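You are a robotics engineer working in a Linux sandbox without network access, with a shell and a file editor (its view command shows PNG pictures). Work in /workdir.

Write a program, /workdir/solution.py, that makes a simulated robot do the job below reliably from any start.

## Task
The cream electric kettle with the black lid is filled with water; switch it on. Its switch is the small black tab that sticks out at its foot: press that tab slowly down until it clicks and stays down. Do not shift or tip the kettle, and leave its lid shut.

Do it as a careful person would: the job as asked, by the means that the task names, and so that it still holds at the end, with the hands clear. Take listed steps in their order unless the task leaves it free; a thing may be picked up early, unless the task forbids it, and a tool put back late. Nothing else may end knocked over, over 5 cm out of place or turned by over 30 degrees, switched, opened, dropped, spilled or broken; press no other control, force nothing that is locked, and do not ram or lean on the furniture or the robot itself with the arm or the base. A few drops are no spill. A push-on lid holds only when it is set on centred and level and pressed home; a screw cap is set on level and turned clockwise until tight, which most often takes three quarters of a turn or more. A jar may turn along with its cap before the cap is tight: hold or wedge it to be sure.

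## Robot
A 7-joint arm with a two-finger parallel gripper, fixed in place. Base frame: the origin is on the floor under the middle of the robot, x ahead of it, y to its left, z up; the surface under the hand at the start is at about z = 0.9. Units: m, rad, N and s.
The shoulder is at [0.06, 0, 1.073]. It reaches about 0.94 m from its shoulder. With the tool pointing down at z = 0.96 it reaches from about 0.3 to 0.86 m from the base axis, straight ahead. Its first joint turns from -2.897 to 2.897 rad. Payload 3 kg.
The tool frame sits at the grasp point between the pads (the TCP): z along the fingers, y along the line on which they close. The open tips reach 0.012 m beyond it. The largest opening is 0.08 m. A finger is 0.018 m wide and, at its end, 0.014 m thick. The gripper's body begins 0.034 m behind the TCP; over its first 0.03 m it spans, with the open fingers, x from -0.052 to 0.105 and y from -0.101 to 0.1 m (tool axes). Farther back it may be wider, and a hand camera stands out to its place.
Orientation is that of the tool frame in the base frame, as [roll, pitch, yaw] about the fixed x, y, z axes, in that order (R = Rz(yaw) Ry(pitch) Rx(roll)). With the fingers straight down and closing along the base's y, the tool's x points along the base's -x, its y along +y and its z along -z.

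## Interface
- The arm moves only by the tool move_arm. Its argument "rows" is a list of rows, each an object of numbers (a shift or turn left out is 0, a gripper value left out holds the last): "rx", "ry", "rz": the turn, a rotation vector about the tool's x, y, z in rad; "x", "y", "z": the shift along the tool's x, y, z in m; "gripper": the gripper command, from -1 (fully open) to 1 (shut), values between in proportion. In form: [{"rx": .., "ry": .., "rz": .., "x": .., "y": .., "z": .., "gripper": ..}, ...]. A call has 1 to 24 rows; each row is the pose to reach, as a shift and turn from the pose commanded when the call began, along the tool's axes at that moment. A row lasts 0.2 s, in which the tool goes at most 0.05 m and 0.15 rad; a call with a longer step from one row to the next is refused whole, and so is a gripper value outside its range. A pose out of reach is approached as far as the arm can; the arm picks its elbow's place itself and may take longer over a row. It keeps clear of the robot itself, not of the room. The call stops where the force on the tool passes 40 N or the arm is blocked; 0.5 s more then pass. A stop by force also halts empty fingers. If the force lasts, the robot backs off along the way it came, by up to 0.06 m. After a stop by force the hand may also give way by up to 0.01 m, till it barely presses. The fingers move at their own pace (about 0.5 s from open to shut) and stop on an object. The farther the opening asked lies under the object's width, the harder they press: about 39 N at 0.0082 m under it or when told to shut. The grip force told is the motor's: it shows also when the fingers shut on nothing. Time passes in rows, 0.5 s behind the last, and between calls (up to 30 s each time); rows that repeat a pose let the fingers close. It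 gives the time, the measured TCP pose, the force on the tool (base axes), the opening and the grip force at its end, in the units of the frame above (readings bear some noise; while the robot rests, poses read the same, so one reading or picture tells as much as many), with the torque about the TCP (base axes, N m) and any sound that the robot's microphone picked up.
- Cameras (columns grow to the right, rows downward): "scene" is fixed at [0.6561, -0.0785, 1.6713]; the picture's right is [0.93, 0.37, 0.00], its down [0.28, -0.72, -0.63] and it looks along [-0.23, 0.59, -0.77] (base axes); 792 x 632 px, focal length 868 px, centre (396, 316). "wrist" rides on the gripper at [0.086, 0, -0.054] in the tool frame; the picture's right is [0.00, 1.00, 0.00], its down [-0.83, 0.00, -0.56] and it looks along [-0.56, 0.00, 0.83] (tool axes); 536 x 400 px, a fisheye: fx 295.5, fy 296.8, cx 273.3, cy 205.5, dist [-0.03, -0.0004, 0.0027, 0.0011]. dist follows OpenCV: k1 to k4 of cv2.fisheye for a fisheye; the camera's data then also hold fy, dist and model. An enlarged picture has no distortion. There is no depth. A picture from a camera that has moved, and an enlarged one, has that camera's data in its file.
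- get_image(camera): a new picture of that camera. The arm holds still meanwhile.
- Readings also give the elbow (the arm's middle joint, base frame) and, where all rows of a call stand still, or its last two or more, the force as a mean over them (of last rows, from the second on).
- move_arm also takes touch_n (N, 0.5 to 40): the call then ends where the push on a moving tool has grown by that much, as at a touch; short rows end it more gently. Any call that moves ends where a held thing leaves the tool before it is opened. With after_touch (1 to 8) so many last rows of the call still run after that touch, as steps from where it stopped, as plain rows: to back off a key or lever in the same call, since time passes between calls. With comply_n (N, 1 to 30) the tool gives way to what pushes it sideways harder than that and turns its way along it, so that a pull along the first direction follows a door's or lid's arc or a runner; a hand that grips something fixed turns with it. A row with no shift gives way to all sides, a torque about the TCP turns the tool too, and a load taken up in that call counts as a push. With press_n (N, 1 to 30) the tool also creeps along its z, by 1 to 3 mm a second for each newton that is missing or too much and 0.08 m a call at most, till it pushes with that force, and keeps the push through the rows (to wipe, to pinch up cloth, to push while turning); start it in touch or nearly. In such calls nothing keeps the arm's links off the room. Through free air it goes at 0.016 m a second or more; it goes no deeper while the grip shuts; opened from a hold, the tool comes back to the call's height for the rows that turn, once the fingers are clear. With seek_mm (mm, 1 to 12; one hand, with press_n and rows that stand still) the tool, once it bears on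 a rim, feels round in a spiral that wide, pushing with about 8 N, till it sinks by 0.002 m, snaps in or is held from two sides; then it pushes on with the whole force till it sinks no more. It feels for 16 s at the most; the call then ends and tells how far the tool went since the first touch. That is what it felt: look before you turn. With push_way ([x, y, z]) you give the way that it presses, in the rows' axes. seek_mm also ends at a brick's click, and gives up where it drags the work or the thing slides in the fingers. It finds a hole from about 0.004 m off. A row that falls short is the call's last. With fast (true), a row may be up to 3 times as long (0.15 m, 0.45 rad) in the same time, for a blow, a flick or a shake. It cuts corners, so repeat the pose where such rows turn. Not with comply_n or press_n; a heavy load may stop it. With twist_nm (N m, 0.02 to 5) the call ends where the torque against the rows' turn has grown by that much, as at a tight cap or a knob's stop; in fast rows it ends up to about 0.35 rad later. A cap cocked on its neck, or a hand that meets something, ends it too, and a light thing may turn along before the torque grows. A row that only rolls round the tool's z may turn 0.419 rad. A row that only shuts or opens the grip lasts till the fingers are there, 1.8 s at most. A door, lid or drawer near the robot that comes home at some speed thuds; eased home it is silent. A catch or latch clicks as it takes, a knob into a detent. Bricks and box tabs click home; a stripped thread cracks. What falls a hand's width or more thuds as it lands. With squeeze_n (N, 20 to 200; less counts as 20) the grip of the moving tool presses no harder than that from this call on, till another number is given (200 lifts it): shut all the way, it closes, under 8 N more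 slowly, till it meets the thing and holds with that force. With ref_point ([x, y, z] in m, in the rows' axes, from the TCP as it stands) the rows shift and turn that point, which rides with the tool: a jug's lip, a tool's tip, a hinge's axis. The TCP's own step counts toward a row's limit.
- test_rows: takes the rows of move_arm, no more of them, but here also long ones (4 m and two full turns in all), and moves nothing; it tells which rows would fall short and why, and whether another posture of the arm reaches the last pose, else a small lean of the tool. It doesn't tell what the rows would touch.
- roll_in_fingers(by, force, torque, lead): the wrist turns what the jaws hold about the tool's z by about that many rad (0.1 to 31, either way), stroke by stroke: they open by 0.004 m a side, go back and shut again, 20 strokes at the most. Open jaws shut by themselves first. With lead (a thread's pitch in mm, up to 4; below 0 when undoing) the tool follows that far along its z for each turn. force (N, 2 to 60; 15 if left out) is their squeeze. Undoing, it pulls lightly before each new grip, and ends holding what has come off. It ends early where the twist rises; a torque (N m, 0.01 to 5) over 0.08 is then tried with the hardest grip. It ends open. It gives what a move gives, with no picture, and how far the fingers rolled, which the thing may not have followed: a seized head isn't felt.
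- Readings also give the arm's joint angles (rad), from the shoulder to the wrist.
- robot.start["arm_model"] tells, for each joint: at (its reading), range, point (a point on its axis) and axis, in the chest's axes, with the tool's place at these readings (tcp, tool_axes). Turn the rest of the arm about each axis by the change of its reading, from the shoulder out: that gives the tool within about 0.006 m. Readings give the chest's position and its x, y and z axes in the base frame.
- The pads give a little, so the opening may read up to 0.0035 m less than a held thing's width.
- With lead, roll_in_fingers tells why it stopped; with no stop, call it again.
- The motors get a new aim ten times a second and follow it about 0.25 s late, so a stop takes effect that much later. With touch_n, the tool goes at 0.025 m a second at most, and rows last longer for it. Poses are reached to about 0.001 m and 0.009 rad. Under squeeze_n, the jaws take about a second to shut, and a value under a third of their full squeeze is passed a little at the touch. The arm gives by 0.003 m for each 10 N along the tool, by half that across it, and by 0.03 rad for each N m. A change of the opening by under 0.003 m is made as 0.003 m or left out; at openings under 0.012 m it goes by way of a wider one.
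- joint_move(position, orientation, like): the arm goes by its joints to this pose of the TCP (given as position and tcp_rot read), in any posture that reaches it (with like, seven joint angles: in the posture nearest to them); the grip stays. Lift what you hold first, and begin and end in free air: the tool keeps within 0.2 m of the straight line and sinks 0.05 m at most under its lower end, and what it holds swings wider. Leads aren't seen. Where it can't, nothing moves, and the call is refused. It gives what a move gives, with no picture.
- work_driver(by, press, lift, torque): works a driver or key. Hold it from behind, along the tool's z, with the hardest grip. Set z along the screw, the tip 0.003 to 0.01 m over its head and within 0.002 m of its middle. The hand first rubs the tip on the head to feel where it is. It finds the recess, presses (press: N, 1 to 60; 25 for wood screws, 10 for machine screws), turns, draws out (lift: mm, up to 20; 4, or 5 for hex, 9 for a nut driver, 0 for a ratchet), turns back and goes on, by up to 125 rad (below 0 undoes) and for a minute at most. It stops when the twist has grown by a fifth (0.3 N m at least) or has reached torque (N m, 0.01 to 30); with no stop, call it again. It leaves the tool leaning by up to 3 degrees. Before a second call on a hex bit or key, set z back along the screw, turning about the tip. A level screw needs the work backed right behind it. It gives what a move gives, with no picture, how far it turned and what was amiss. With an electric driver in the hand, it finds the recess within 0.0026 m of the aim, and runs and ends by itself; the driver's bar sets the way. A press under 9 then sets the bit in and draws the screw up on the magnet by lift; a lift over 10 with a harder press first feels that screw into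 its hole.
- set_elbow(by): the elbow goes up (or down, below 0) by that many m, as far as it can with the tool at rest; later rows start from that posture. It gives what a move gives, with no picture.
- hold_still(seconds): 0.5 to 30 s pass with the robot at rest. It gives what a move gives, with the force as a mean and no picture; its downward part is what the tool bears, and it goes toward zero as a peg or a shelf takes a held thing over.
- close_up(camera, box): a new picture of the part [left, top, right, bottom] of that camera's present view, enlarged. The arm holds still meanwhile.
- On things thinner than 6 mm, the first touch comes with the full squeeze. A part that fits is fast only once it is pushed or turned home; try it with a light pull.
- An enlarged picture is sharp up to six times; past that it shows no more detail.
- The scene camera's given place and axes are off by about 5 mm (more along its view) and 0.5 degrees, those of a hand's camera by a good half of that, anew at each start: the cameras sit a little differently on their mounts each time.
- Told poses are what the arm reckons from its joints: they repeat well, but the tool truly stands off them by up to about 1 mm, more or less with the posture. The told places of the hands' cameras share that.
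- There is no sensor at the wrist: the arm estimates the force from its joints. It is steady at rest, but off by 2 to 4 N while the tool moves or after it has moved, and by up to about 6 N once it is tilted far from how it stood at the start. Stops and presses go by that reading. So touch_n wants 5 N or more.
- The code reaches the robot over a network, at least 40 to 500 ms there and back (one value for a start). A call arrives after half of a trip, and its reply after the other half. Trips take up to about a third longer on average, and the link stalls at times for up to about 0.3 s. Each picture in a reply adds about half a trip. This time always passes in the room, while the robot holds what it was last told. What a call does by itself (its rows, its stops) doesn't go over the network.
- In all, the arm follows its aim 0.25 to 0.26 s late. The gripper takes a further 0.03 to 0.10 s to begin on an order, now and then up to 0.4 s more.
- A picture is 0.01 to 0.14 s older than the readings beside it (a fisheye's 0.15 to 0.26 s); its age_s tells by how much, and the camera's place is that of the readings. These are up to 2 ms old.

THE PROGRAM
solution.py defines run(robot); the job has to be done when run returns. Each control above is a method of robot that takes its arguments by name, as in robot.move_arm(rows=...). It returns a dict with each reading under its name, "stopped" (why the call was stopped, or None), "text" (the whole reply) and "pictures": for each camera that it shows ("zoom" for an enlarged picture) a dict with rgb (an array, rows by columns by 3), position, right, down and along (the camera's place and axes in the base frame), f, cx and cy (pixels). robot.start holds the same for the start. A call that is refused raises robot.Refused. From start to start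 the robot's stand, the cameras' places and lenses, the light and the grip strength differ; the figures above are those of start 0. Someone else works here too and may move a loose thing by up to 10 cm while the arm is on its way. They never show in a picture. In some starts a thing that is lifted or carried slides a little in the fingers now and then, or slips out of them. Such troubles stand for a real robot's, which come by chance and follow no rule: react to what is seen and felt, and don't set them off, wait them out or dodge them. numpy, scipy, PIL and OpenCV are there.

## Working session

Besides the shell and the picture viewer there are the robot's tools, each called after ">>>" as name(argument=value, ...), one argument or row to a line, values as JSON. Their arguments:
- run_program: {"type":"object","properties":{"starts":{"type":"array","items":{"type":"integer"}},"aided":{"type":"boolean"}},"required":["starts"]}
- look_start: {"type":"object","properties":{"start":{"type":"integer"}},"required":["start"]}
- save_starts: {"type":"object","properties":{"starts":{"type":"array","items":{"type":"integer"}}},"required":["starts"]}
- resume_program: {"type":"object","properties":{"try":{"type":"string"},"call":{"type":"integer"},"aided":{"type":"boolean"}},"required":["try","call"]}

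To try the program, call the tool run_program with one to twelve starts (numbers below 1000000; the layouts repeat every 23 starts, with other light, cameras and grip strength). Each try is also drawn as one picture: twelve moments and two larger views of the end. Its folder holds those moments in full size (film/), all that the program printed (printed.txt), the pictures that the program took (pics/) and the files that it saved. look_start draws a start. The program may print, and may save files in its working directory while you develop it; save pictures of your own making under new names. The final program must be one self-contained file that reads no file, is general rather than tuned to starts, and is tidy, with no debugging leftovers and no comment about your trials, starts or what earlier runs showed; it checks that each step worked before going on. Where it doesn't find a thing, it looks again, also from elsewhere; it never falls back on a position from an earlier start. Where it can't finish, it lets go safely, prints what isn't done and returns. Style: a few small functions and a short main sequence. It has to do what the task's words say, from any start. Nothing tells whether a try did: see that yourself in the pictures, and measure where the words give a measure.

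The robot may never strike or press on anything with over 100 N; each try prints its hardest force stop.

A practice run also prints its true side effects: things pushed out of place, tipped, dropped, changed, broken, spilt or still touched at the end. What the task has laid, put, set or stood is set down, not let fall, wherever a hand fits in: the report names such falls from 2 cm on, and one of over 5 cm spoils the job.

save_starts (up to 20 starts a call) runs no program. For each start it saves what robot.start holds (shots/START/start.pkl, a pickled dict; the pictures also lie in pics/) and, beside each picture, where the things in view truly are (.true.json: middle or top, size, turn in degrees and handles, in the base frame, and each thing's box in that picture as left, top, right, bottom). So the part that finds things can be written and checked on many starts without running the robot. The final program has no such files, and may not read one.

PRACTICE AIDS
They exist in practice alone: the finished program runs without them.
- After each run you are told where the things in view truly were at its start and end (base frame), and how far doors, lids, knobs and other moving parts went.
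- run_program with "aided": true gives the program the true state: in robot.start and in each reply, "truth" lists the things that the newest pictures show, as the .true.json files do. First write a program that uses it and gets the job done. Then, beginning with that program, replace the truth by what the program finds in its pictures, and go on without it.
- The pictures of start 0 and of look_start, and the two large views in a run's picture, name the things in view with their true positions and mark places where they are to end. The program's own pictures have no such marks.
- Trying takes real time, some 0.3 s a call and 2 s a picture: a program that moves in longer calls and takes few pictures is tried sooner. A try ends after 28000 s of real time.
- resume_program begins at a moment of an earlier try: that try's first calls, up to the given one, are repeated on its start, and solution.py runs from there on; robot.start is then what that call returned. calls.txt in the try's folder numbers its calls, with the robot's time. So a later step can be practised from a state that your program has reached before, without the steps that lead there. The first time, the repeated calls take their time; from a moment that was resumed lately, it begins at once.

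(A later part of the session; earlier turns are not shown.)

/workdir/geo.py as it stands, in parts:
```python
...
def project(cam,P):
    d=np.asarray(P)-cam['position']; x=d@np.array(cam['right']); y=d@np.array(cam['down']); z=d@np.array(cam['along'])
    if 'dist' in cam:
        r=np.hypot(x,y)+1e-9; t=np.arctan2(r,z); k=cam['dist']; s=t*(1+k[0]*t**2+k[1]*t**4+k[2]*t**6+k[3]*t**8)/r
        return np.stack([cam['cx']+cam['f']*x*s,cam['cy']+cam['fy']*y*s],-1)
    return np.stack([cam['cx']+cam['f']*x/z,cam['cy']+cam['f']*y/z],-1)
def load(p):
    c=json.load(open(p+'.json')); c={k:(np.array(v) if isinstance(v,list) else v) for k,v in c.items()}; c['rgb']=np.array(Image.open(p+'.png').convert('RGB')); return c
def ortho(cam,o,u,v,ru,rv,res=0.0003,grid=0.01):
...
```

View /tmp/a.png

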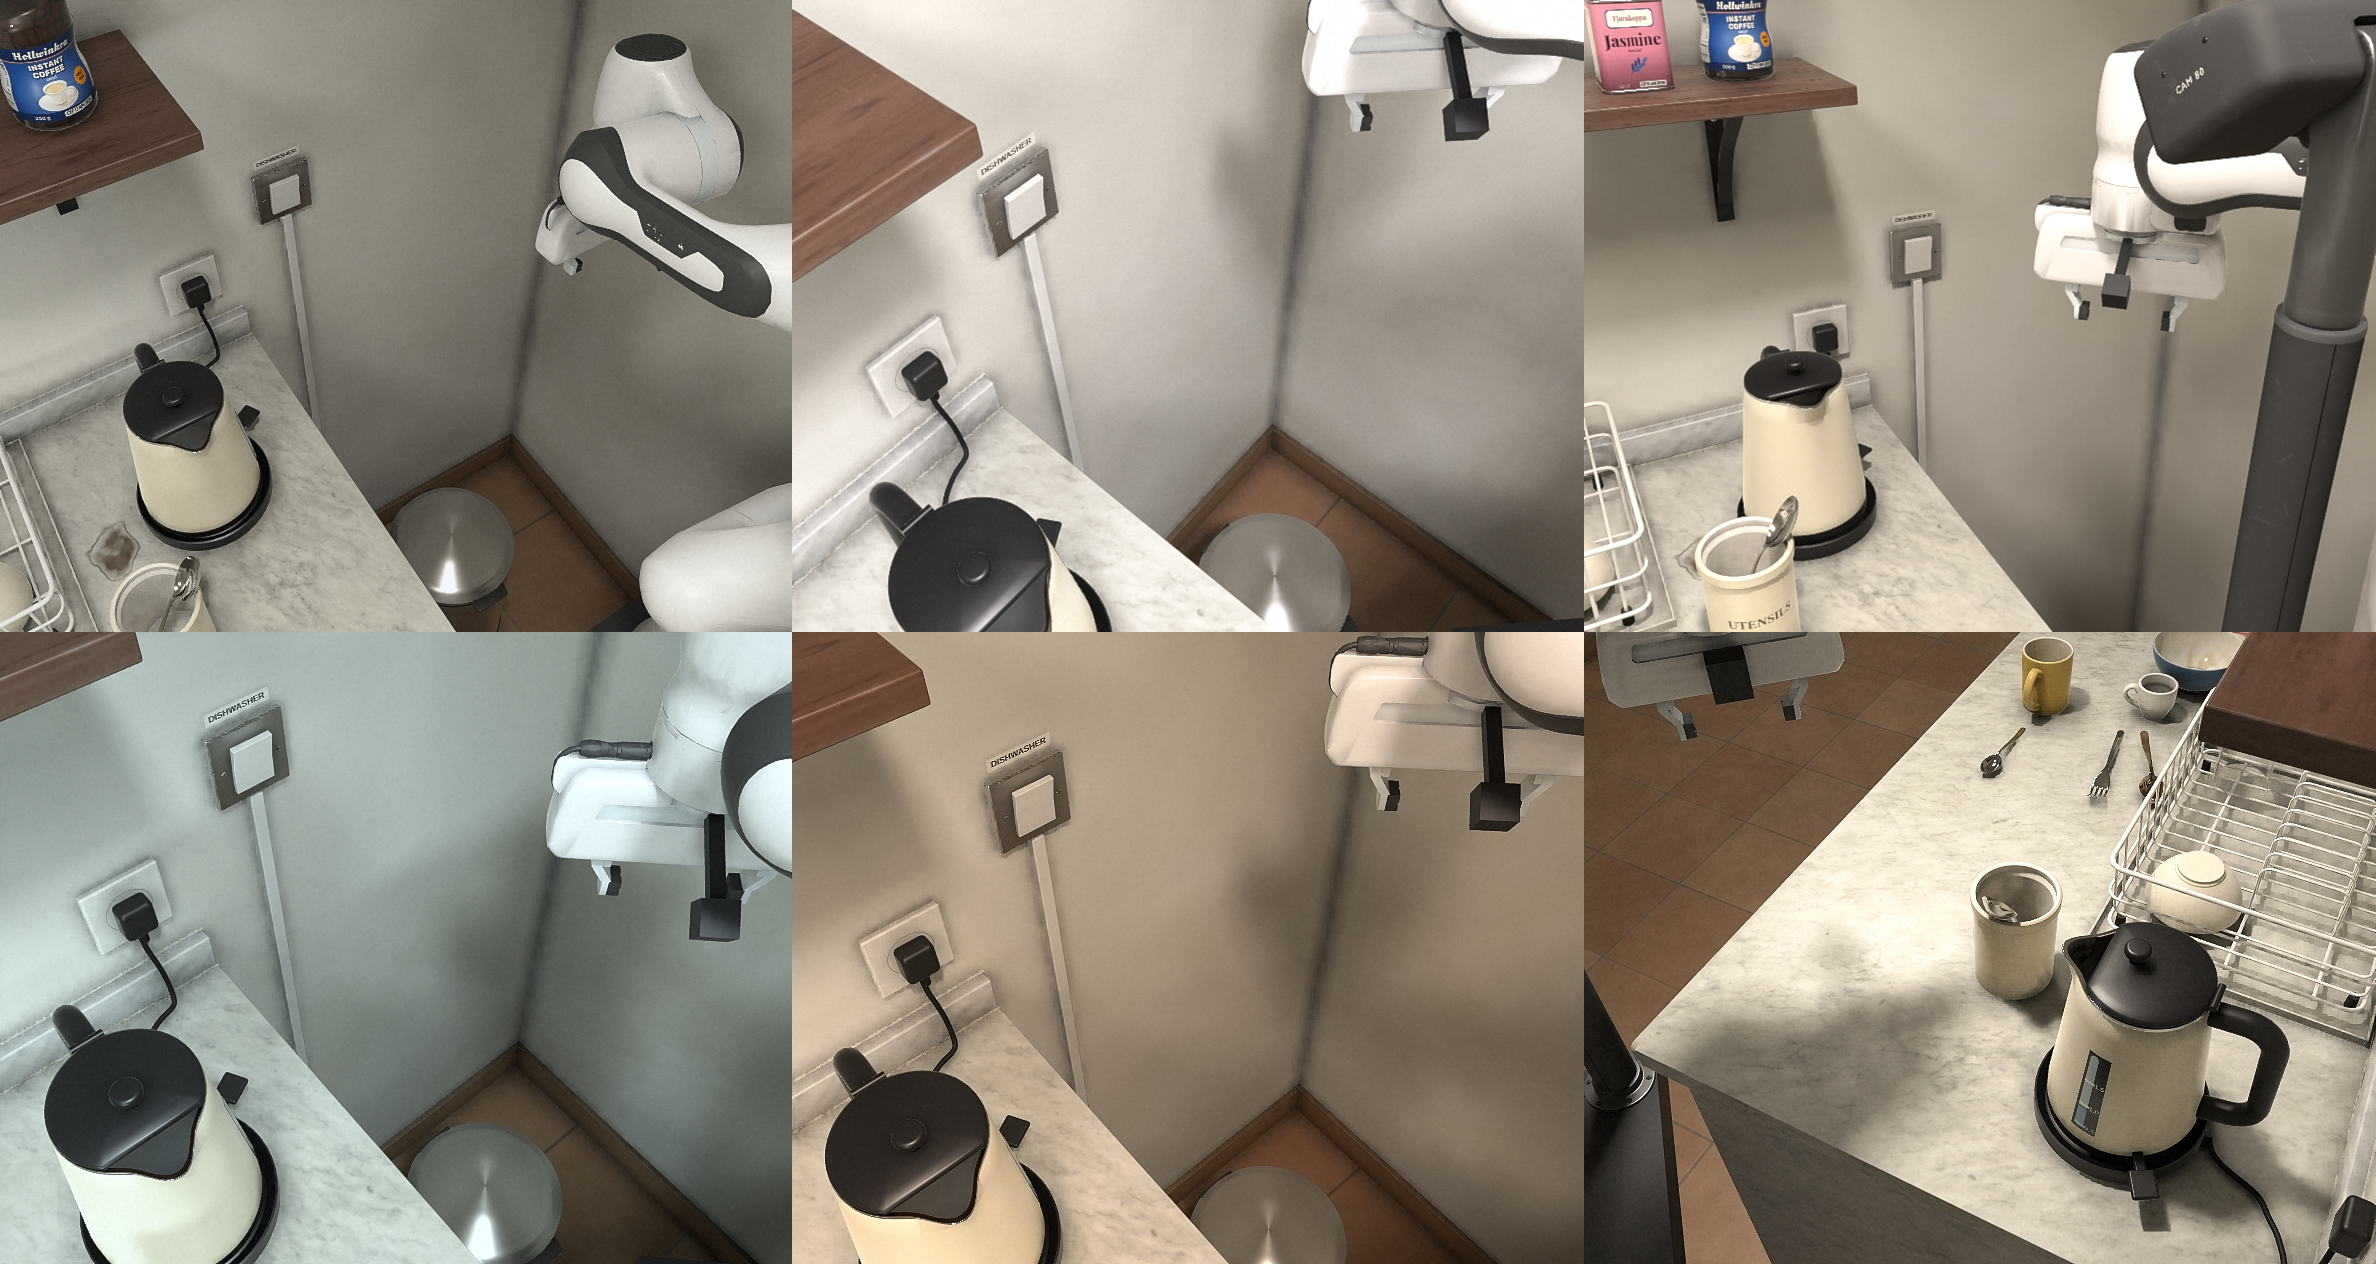

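View /tmp/b.png

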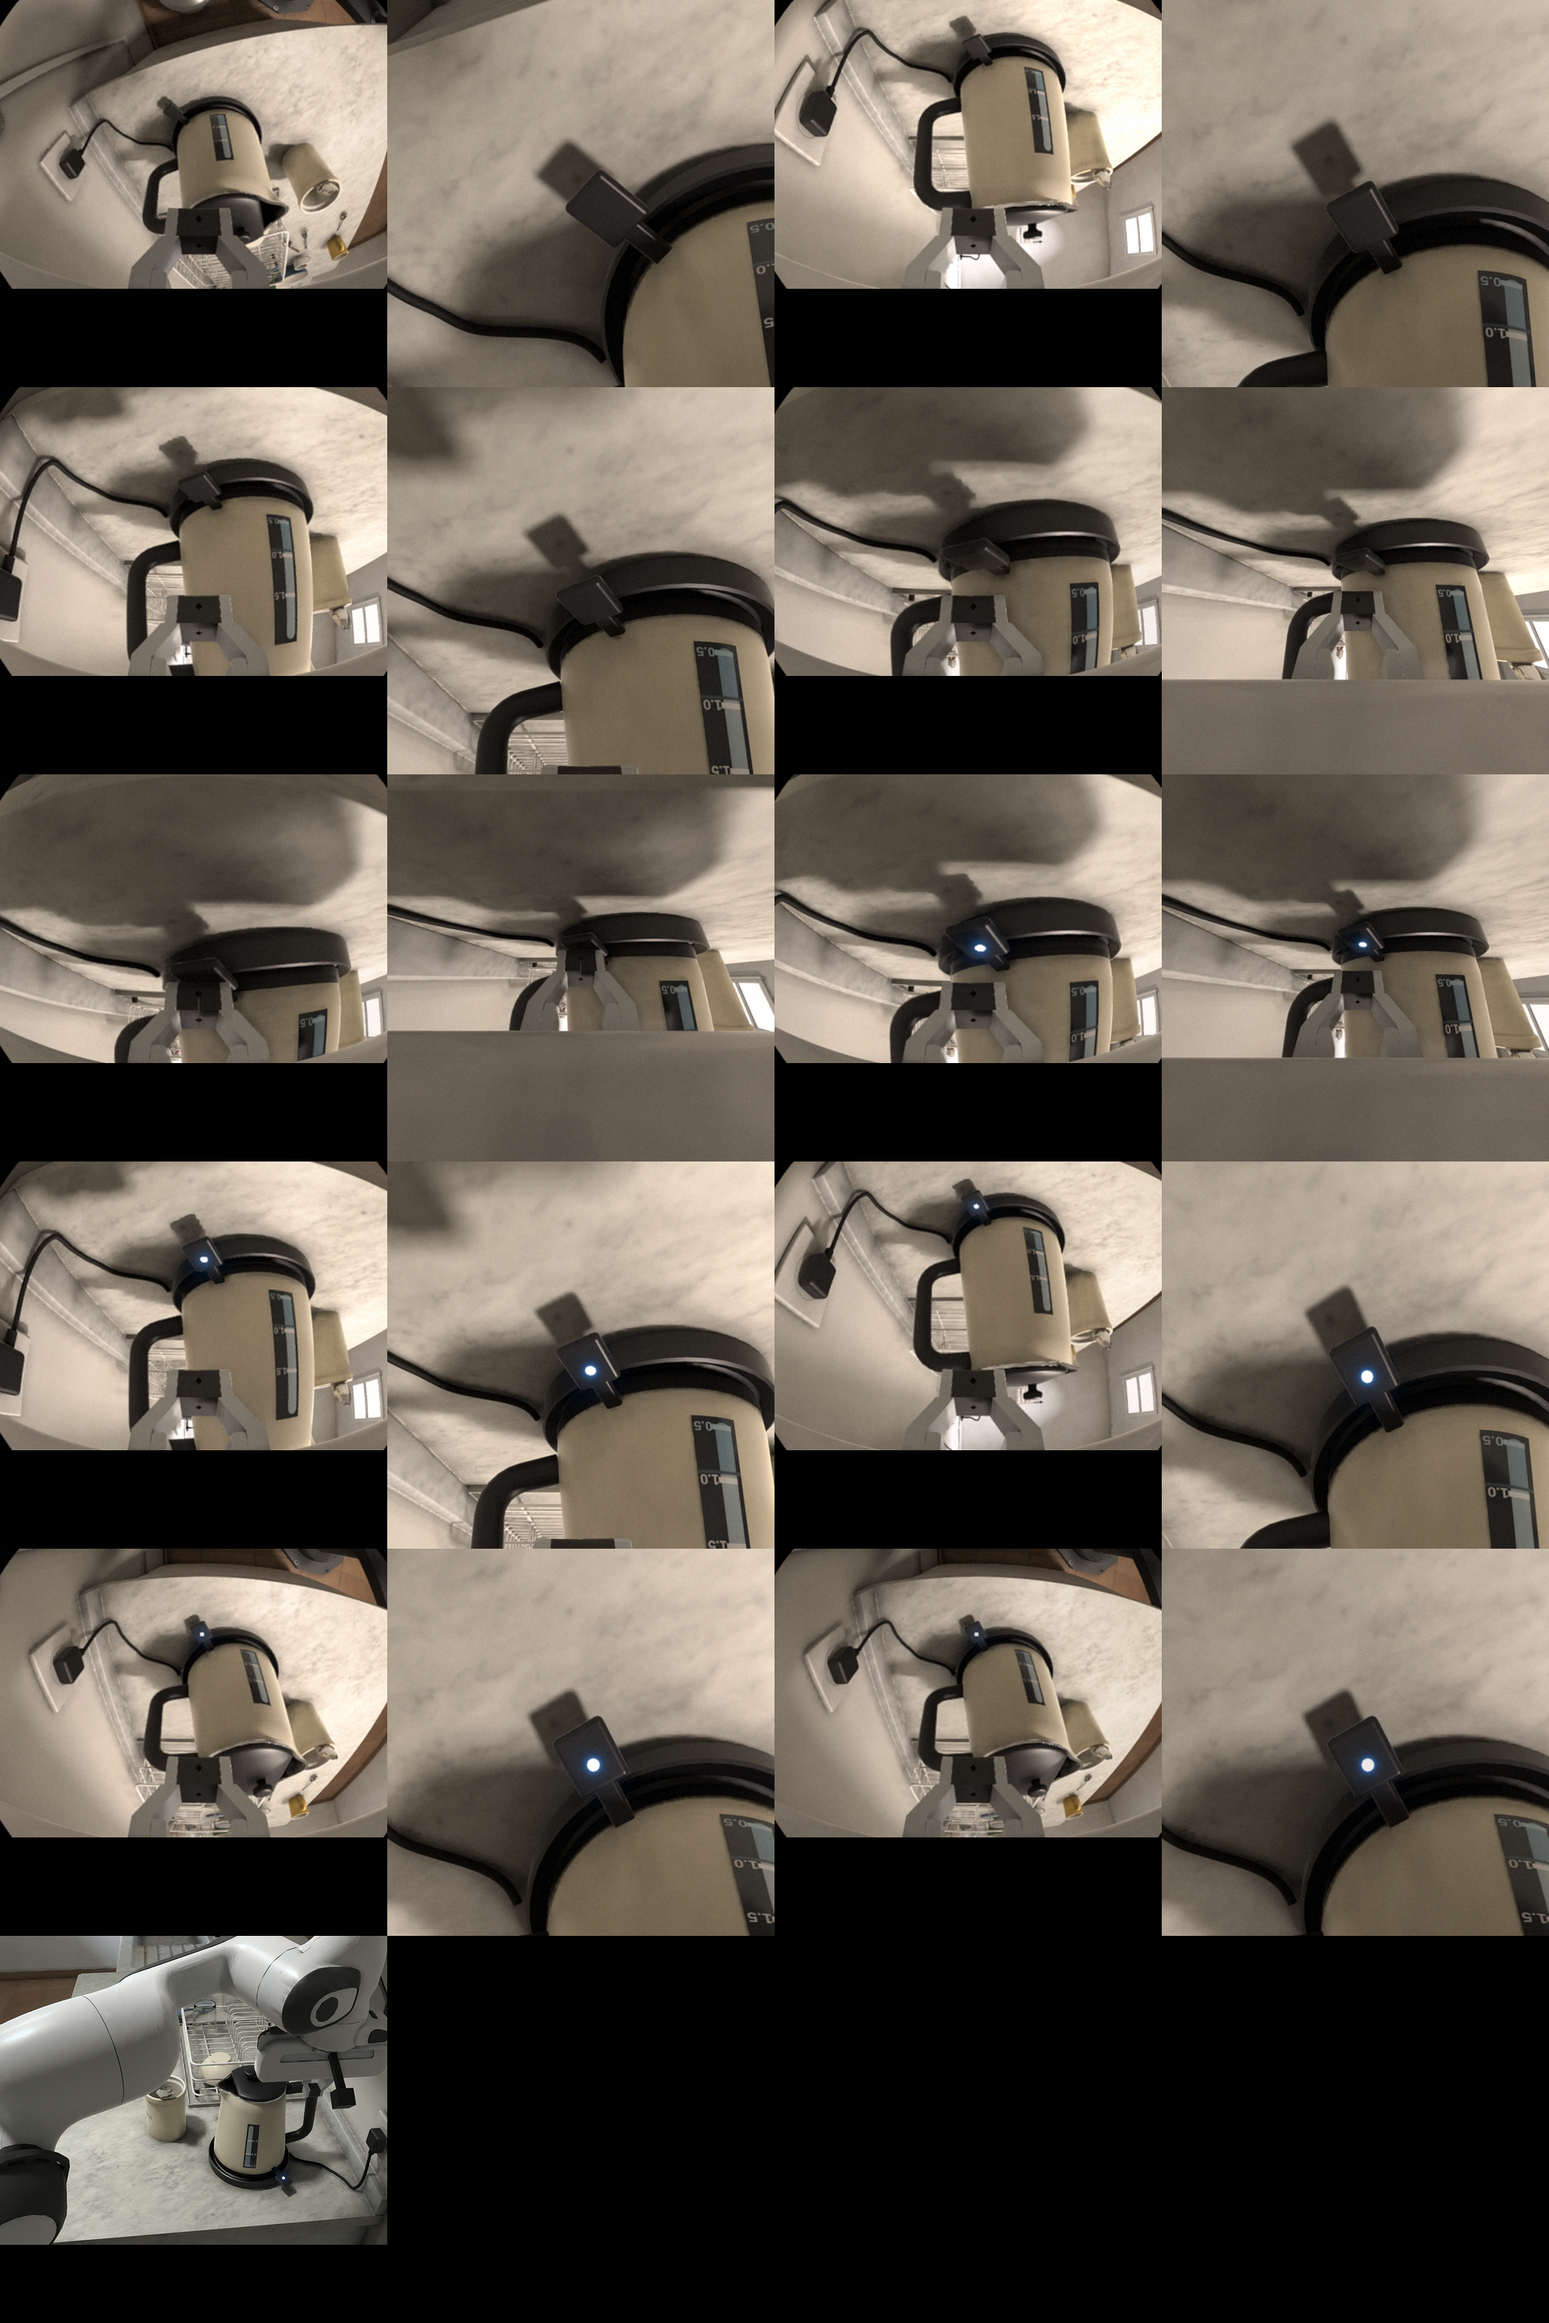

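```bash
cd /workdir; cat >> geo.py <<'E'
def truth(s):
    for c in ('scene','wrist'):
        for t in json.load(open(f'shots/{s}/pics/000_{c}.true.json'))['things']:
            if t['name']=='kettle switch': return truth_from(t)
def truth_from(t):
    a=np.round(np.degrees(np.arctan2(t['axis'][1],t['axis'][0]))/15)*15-90; a=np.radians(a); r=np.array([np.cos(a),np.sin(a)])
    c=((np.array(t['centre'][:2])-0.112*r)+(np.array(t['handles'][0][:2])-0.1165*r)+(np.array(t['pivot'][:2])-0.0725*r))/3
    return np.array([c[0],c[1],0.9,a+np.radians(60)])
def Rz(a): return np.array([[np.cos(a),-np.sin(a),0],[np.sin(a),np.cos(a),0],[0,0,1]])
def start(s): return pickle.load(open(f'shots/{s}/start.pkl','rb'))
E
python3 - <<'E'
from geo import *
obs={23:(201,131),36:(184,125),39:(273,86),30:(131,38),19:(621,68)}
A=np.zeros((3,3));b=np.zeros(3)
for s,(u,v) in obs.items():
    c=start(s)['pictures']['scene'];T=truth(s);R=Rz(T[3])
    d=c['along']+c['right']*(u-c['cx'])/c['f']+c['down']*(v-c['cy'])/c['f'];d=R.T@d/np.linalg.norm(d);o=R.T@(c['position']-[T[0],T[1],0])
    M=np.eye(3)-np.outer(d,d);A+=M;b+=M@o
print('shelf top corner, kettle frame',np.linalg.solve(A,b))
T=truth(2);R=Rz(T[3])
for p in ([0.2467, 0.5949, 1.2234],[0.252, 0.6073, 1.2199],[0.2837, 0.6641, 1.1922]): print(R.T@(np.array(p)-[T[0],T[1],0]))
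for s in range(40):
    T=truth(s);R=Rz(T[3]);d=start(s)
    print(s,np.round(T,4),'tcp',np.round(R.T@(np.array(d['position'])-[T[0],T[1],0]),3),'shoulder',np.round(R.T@(np.array([.06,0,0])-[T[0],T[1],0]),3),d['joint angles'])
E
```

```text
shelf top corner, kettle frame [ 0.01646373 -0.10972605  1.44242243]
[-0.01446289 -0.15392494  1.2234    ]
[-0.0019471  -0.14890448  1.2199    ]
[ 0.06063185 -0.1311561   1.1922    ]
0 [0.5598 0.4499 0.9    0.    ] tcp [-0.182 -0.152  1.205] shoulder [-0.5  -0.45  0.  ] [0.719, -0.393, 0.028, 2.136, 0.01, 1.398, 0.744]
1 [0.1131 0.6786 0.9    0.7854] tcp [-0.295 -0.095  1.206] shoulder [-0.517 -0.442  0.   ] [1.25, -0.518, 0.422, 2.189, 0.206, 1.438, 1.593]
2 [0.1481 0.714  0.9    0.7854] tcp [-0.323 -0.067  1.223] shoulder [-0.567 -0.443  0.   ] [1.274, -0.391, 0.414, 2.051, 0.155, 1.454, 1.641]
3 [0.5598 0.4499 0.9    0.    ] tcp [-0.316  0.054  1.197] shoulder [-0.5  -0.45  0.  ] [1.22, -0.084, 0.0, 1.843, 0.0, 1.384, 1.22]
4 [0.1131 0.6786 0.9    0.7854] tcp [-0.134 -0.517  1.213] shoulder [-0.517 -0.442  0.   ] [0.522, -0.531, 0.054, 2.231, 0.028, 1.442, 0.565]
5 [0.1481 0.714  0.9    0.7854] tcp [-0.255 -0.089  1.267] shoulder [-0.567 -0.443  0.   ] [0.761, -0.367, 0.702, 1.848, 0.234, 1.578, 1.428]
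6 [0.5595 0.4499 0.9    0.    ] tcp [-0.155 -0.399  1.217] shoulder [-0.5  -0.45  0.  ] [0.03, -0.663, 0.084, 2.314, 0.051, 1.489, 0.091]
7 [0.1124 0.679  0.9    0.7854] tcp [-0.212 -0.134  1.288] shoulder [-0.517 -0.443  0.   ] [1.124, -0.391, 0.347, 1.894, 0.129, 1.618, 1.452]
8 [0.1481 0.714  0.9    0.7854] tcp [-0.271 -0.179  1.194] shoulder [-0.567 -0.443  0.   ] [1.175, -0.538, 0.265, 2.262, 0.136, 1.403, 1.381]
9 [0.1124 0.679  0.9    0.7854] tcp [-0.218 -0.056  1.264] shoulder [-0.517 -0.443  0.   ] [0.754, -0.318, 0.784, 1.803, 0.223, 1.569, 1.511]
10 [0.1481 0.714  0.9    0.7854] tcp [-0.234 -0.177  1.229] shoulder [-0.567 -0.443  0.   ] [1.286, -0.422, 0.138, 2.094, 0.056, 1.466, 1.405]
11 [0.1131 0.6786 0.9    0.7854] tcp [-0.069 -0.223  1.297] shoulder [-0.517 -0.442  0.   ] [1.237, -0.155, 0.003, 1.663, 0.0, 1.634, 1.241]
12 [0.1481 0.714  0.9    0.7854] tcp [-0.111 -0.245  1.253] shoulder [-0.567 -0.443  0.   ] [1.14, -0.188, 0.049, 1.815, 0.009, 1.517, 1.187]
13 [0.1131 0.6786 0.9    0.7854] tcp [-0.091 -0.308  1.242] shoulder [-0.517 -0.442  0.   ] [1.031, -0.351, 0.047, 2.004, 0.017, 1.487, 1.075]
14 [0.1481 0.714  0.9    0.7854] tcp [-0.131 -0.322  1.241] shoulder [-0.567 -0.443  0.   ] [0.998, -0.332, 0.049, 1.986, 0.016, 1.487, 1.042]
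15 [0.1131 0.6786 0.9    0.7854] tcp [-0.338  0.031  1.269] shoulder [-0.517 -0.442  0.   ] [1.857, -0.154, 0.124, 1.733, 0.019, 1.56, 1.979]
16 [0.1481 0.714  0.9    0.7854] tcp [-0.209 -0.188  1.223] shoulder [-0.567 -0.443  0.   ] [1.339, -0.377, 0.052, 2.075, 0.019, 1.443, 1.384]
17 [0.1481 0.714  0.9    0.7854] tcp [-0.218 -0.459  1.206] shoulder [-0.567 -0.443  0.   ] [0.623, -0.665, 0.084, 2.342, 0.052, 1.464, 0.682]
18 [0.1481 0.714  0.9    0.7854] tcp [-0.125 -0.266  1.257] shoulder [-0.567 -0.443  0.   ] [1.136, -0.251, 0.024, 1.869, 0.005, 1.524, 1.161]
19 [0.1481 0.714  0.9    0.7854] tcp [-0.414  0.008  1.247] shoulder [-0.567 -0.443  0.   ] [1.969, -0.26, 0.051, 1.902, 0.014, 1.499, 2.014]
20 [0.1481 0.714  0.9    0.7854] tcp [-0.202 -0.119  1.207] shoulder [-0.567 -0.443  0.   ] [1.203, -0.241, 0.272, 1.976, 0.065, 1.4, 1.456]
21 [0.1481 0.714  0.9    0.7854] tcp [-0.15  -0.323  1.232] shoulder [-0.567 -0.443  0.   ] [1.005, -0.393, 0.047, 2.066, 0.017, 1.47, 1.047]
22 [0.1481 0.714  0.9    0.7854] tcp [-0.203 -0.105  1.208] shoulder [-0.567 -0.443  0.   ] [1.112, -0.222, 0.375, 1.944, 0.082, 1.403, 1.464]
23 [0.5595 0.4499 0.9    0.    ] tcp [-0.137 -0.53   1.198] shoulder [-0.5  -0.45  0.  ] [-0.115, -0.597, -0.077, 2.314, -0.044, 1.422, -0.173]
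24 [0.1124 0.679  0.9    0.7854] tcp [-0.233 -0.192  1.197] shoulder [-0.517 -0.443  0.   ] [1.168, -0.593, 0.26, 2.297, 0.147, 1.424, 1.363]
25 [0.1481 0.714  0.9    0.7854] tcp [-0.12  -0.575  1.214] shoulder [-0.567 -0.443  0.   ] [0.461, -0.298, 0.03, 2.025, 0.01, 1.415, 0.49]
26 [0.5598 0.4499 0.9    0.    ] tcp [-0.323 -0.101  1.229] shoulder [-0.5  -0.45  0.  ] [1.035, -0.525, 0.051, 2.185, 0.026, 1.48, 1.077]
27 [0.1124 0.679  0.9    0.7854] tcp [-0.164 -0.398  1.211] shoulder [-0.517 -0.443  0.   ] [0.845, -0.642, 0.049, 2.318, 0.026, 1.466, 0.883]
28 [0.1481 0.714  0.9    0.7854] tcp [-0.353  0.012  1.204] shoulder [-0.567 -0.443  0.   ] [1.272, -0.23, 0.576, 1.937, 0.127, 1.396, 1.815]
29 [0.5598 0.4499 0.9    0.    ] tcp [-0.345 -0.075  1.198] shoulder [-0.5  -0.45  0.  ] [1.482, -0.504, -0.241, 2.232, -0.117, 1.403, 1.292]
30 [0.1131 0.6786 0.9    0.7854] tcp [-0.114 -0.438  1.276] shoulder [-0.517 -0.442  0.   ] [0.728, -0.463, 0.052, 2.012, 0.023, 1.592, 0.775]
31 [0.1481 0.714  0.9    0.7854] tcp [-0.264 -0.06   1.257] shoulder [-0.567 -0.443  0.   ] [0.75, -0.325, 0.778, 1.827, 0.225, 1.55, 1.496]
32 [0.1131 0.6786 0.9    0.7854] tcp [-0.081 -0.573  1.205] shoulder [-0.517 -0.442  0.   ] [0.449, -0.332, 0.038, 2.08, 0.012, 1.393, 0.483]
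33 [0.1481 0.714  0.9    0.7854] tcp [-0.316 -0.158  1.268] shoulder [-0.567 -0.443  0.   ] [1.096, -0.593, 0.372, 2.087, 0.206, 1.613, 1.419]
34 [0.1131 0.6786 0.9    0.7854] tcp [-0.064 -0.531  1.209] shoulder [-0.517 -0.442  0.   ] [0.543, -0.311, 0.042, 2.051, 0.012, 1.401, 0.581]
35 [0.1481 0.714  0.9    0.7854] tcp [-0.126 -0.286  1.216] shoulder [-0.567 -0.443  0.   ] [1.077, -0.295, 0.042, 2.018, 0.012, 1.417, 1.114]
36 [0.1131 0.6786 0.9    0.7854] tcp [-0.048 -0.49   1.262] shoulder [-0.517 -0.442  0.   ] [0.641, -0.262, 0.037, 1.866, 0.009, 1.538, 0.675]
37 [0.1481 0.714  0.9    0.7854] tcp [-0.271 -0.093  1.201] shoulder [-0.567 -0.443  0.   ] [0.721, -0.478, 0.756, 2.073, 0.325, 1.436, 1.37]
38 [0.1131 0.6786 0.9    0.7854] tcp [-0.126 -0.313  1.247] shoulder [-0.517 -0.442  0.   ] [1.019, -0.454, 0.065, 2.079, 0.028, 1.517, 1.075]
39 [0.1481 0.714  0.9    0.7854] tcp [-0.243 -0.307  1.233] shoulder [-0.567 -0.443  0.   ] [1.401, -0.653, -0.154, 2.258, -0.094, 1.532, 1.283]
```

```bash
cd /workdir; ls runs/005_start2/pics | head -12; python3 - <<'E'
from geo import *
T=truth(2);R=Rz(T[3]);o=np.array([T[0],T[1],0.9])
c=load('runs/005_start2/pics/006_wrist')
i1=ortho(c,o,R[:,0],[0,0,1],(-0.11,0.17),(-0.03,0.27),res=0.0004)
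c=load('runs/004_start0/pics/001_zoom');o0=np.array([.56,.45,.9])
i2=ortho(c,o0,[1,0,0],[0,0,1],(-0.11,0.17),(-0.03,0.27),res=0.0004)
c=start(23)['pictures']['scene']
i3=ortho(start(27)['pictures']['scene'],[*truth(27)[:2],1.113],Rz(np.pi/4)[:,0],Rz(np.pi/4)[:,1],(-0.11,0.17),(-0.15,0.15),res=0.0004)
Image.fromarray(np.hstack([i1,i2,i3[:i1.shape[0]]])).save('/tmp/a.png')
# unwrap
ims=[]
for c,o,yaw in ((load('runs/005_start2/pics/006_wrist'),o,T[3]),(load('runs/005_start2/pics/009_wrist'),o,T[3]),(load('runs/004_start0/pics/001_zoom'),o0,0),(load('runs/004_start0/pics/007_wrist'),o0,0)):
    a=np.radians(np.arange(-170,10,0.2))+yaw; z=np.arange(0.23,0,-0.0004)
    r=0.078-(z-0.03)*(0.078-0.063)/(0.212-0.03)
    P=o+np.stack([r[:,None]*np.cos(a),r[:,None]*np.sin(a),z[:,None]+0*a],-1)
    uv=project(c,P).astype(np.float32); im=cv2.remap(c['rgb'],uv[...,0],uv[...,1],cv2.INTER_CUBIC); im=(255*(im/255.)**0.6).astype(np.uint8);ov=im.copy()
    for g in range(-170,10,10): x=int((g+170)/0.2); cv2.line(ov,(x,0),(x,999),(255,0,0)); cv2.putText(im,str(g),(x,10),0,.35,(255,255,0))
    for g in range(0,230,10): y=int((230-g)/0.4); cv2.line(ov,(0,y),(999,y),(255,0,0)); cv2.putText(im,str(g),(0,y),0,.35,(255,255,0))
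    ims.append(cv2.addWeighted(im,.75,ov,.25,0))
Image.fromarray(np.vstack([np.hstack(ims[:2]),np.hstack(ims[2:])])).save('/tmp/b.png')
E
```

```text
000_scene.json
000_scene.png
000_wrist.json
000_wrist.png
004_wrist.json
004_wrist.png
005_zoom.json
005_zoom.png
007_wrist.json
007_wrist.png
008_zoom.json
008_zoom.pngTraceback (most recent call last):
  File "<stdin>", line 3, in <module>
  File "/workdir/geo.py", line 10, in load
    c=json.load(open(p+'.json')); c={k:(np.array(v) if isinstance(v,list) else v) for k,v in c.items()}; c['rgb']=np.array(Image.open(p+'.png').convert('RGB')); return c
                ~~~~^^^^^^^^^^^
FileNotFoundError: [Errno 2] No such file or directory: 'runs/005_start2/pics/006_wrist.json'
```

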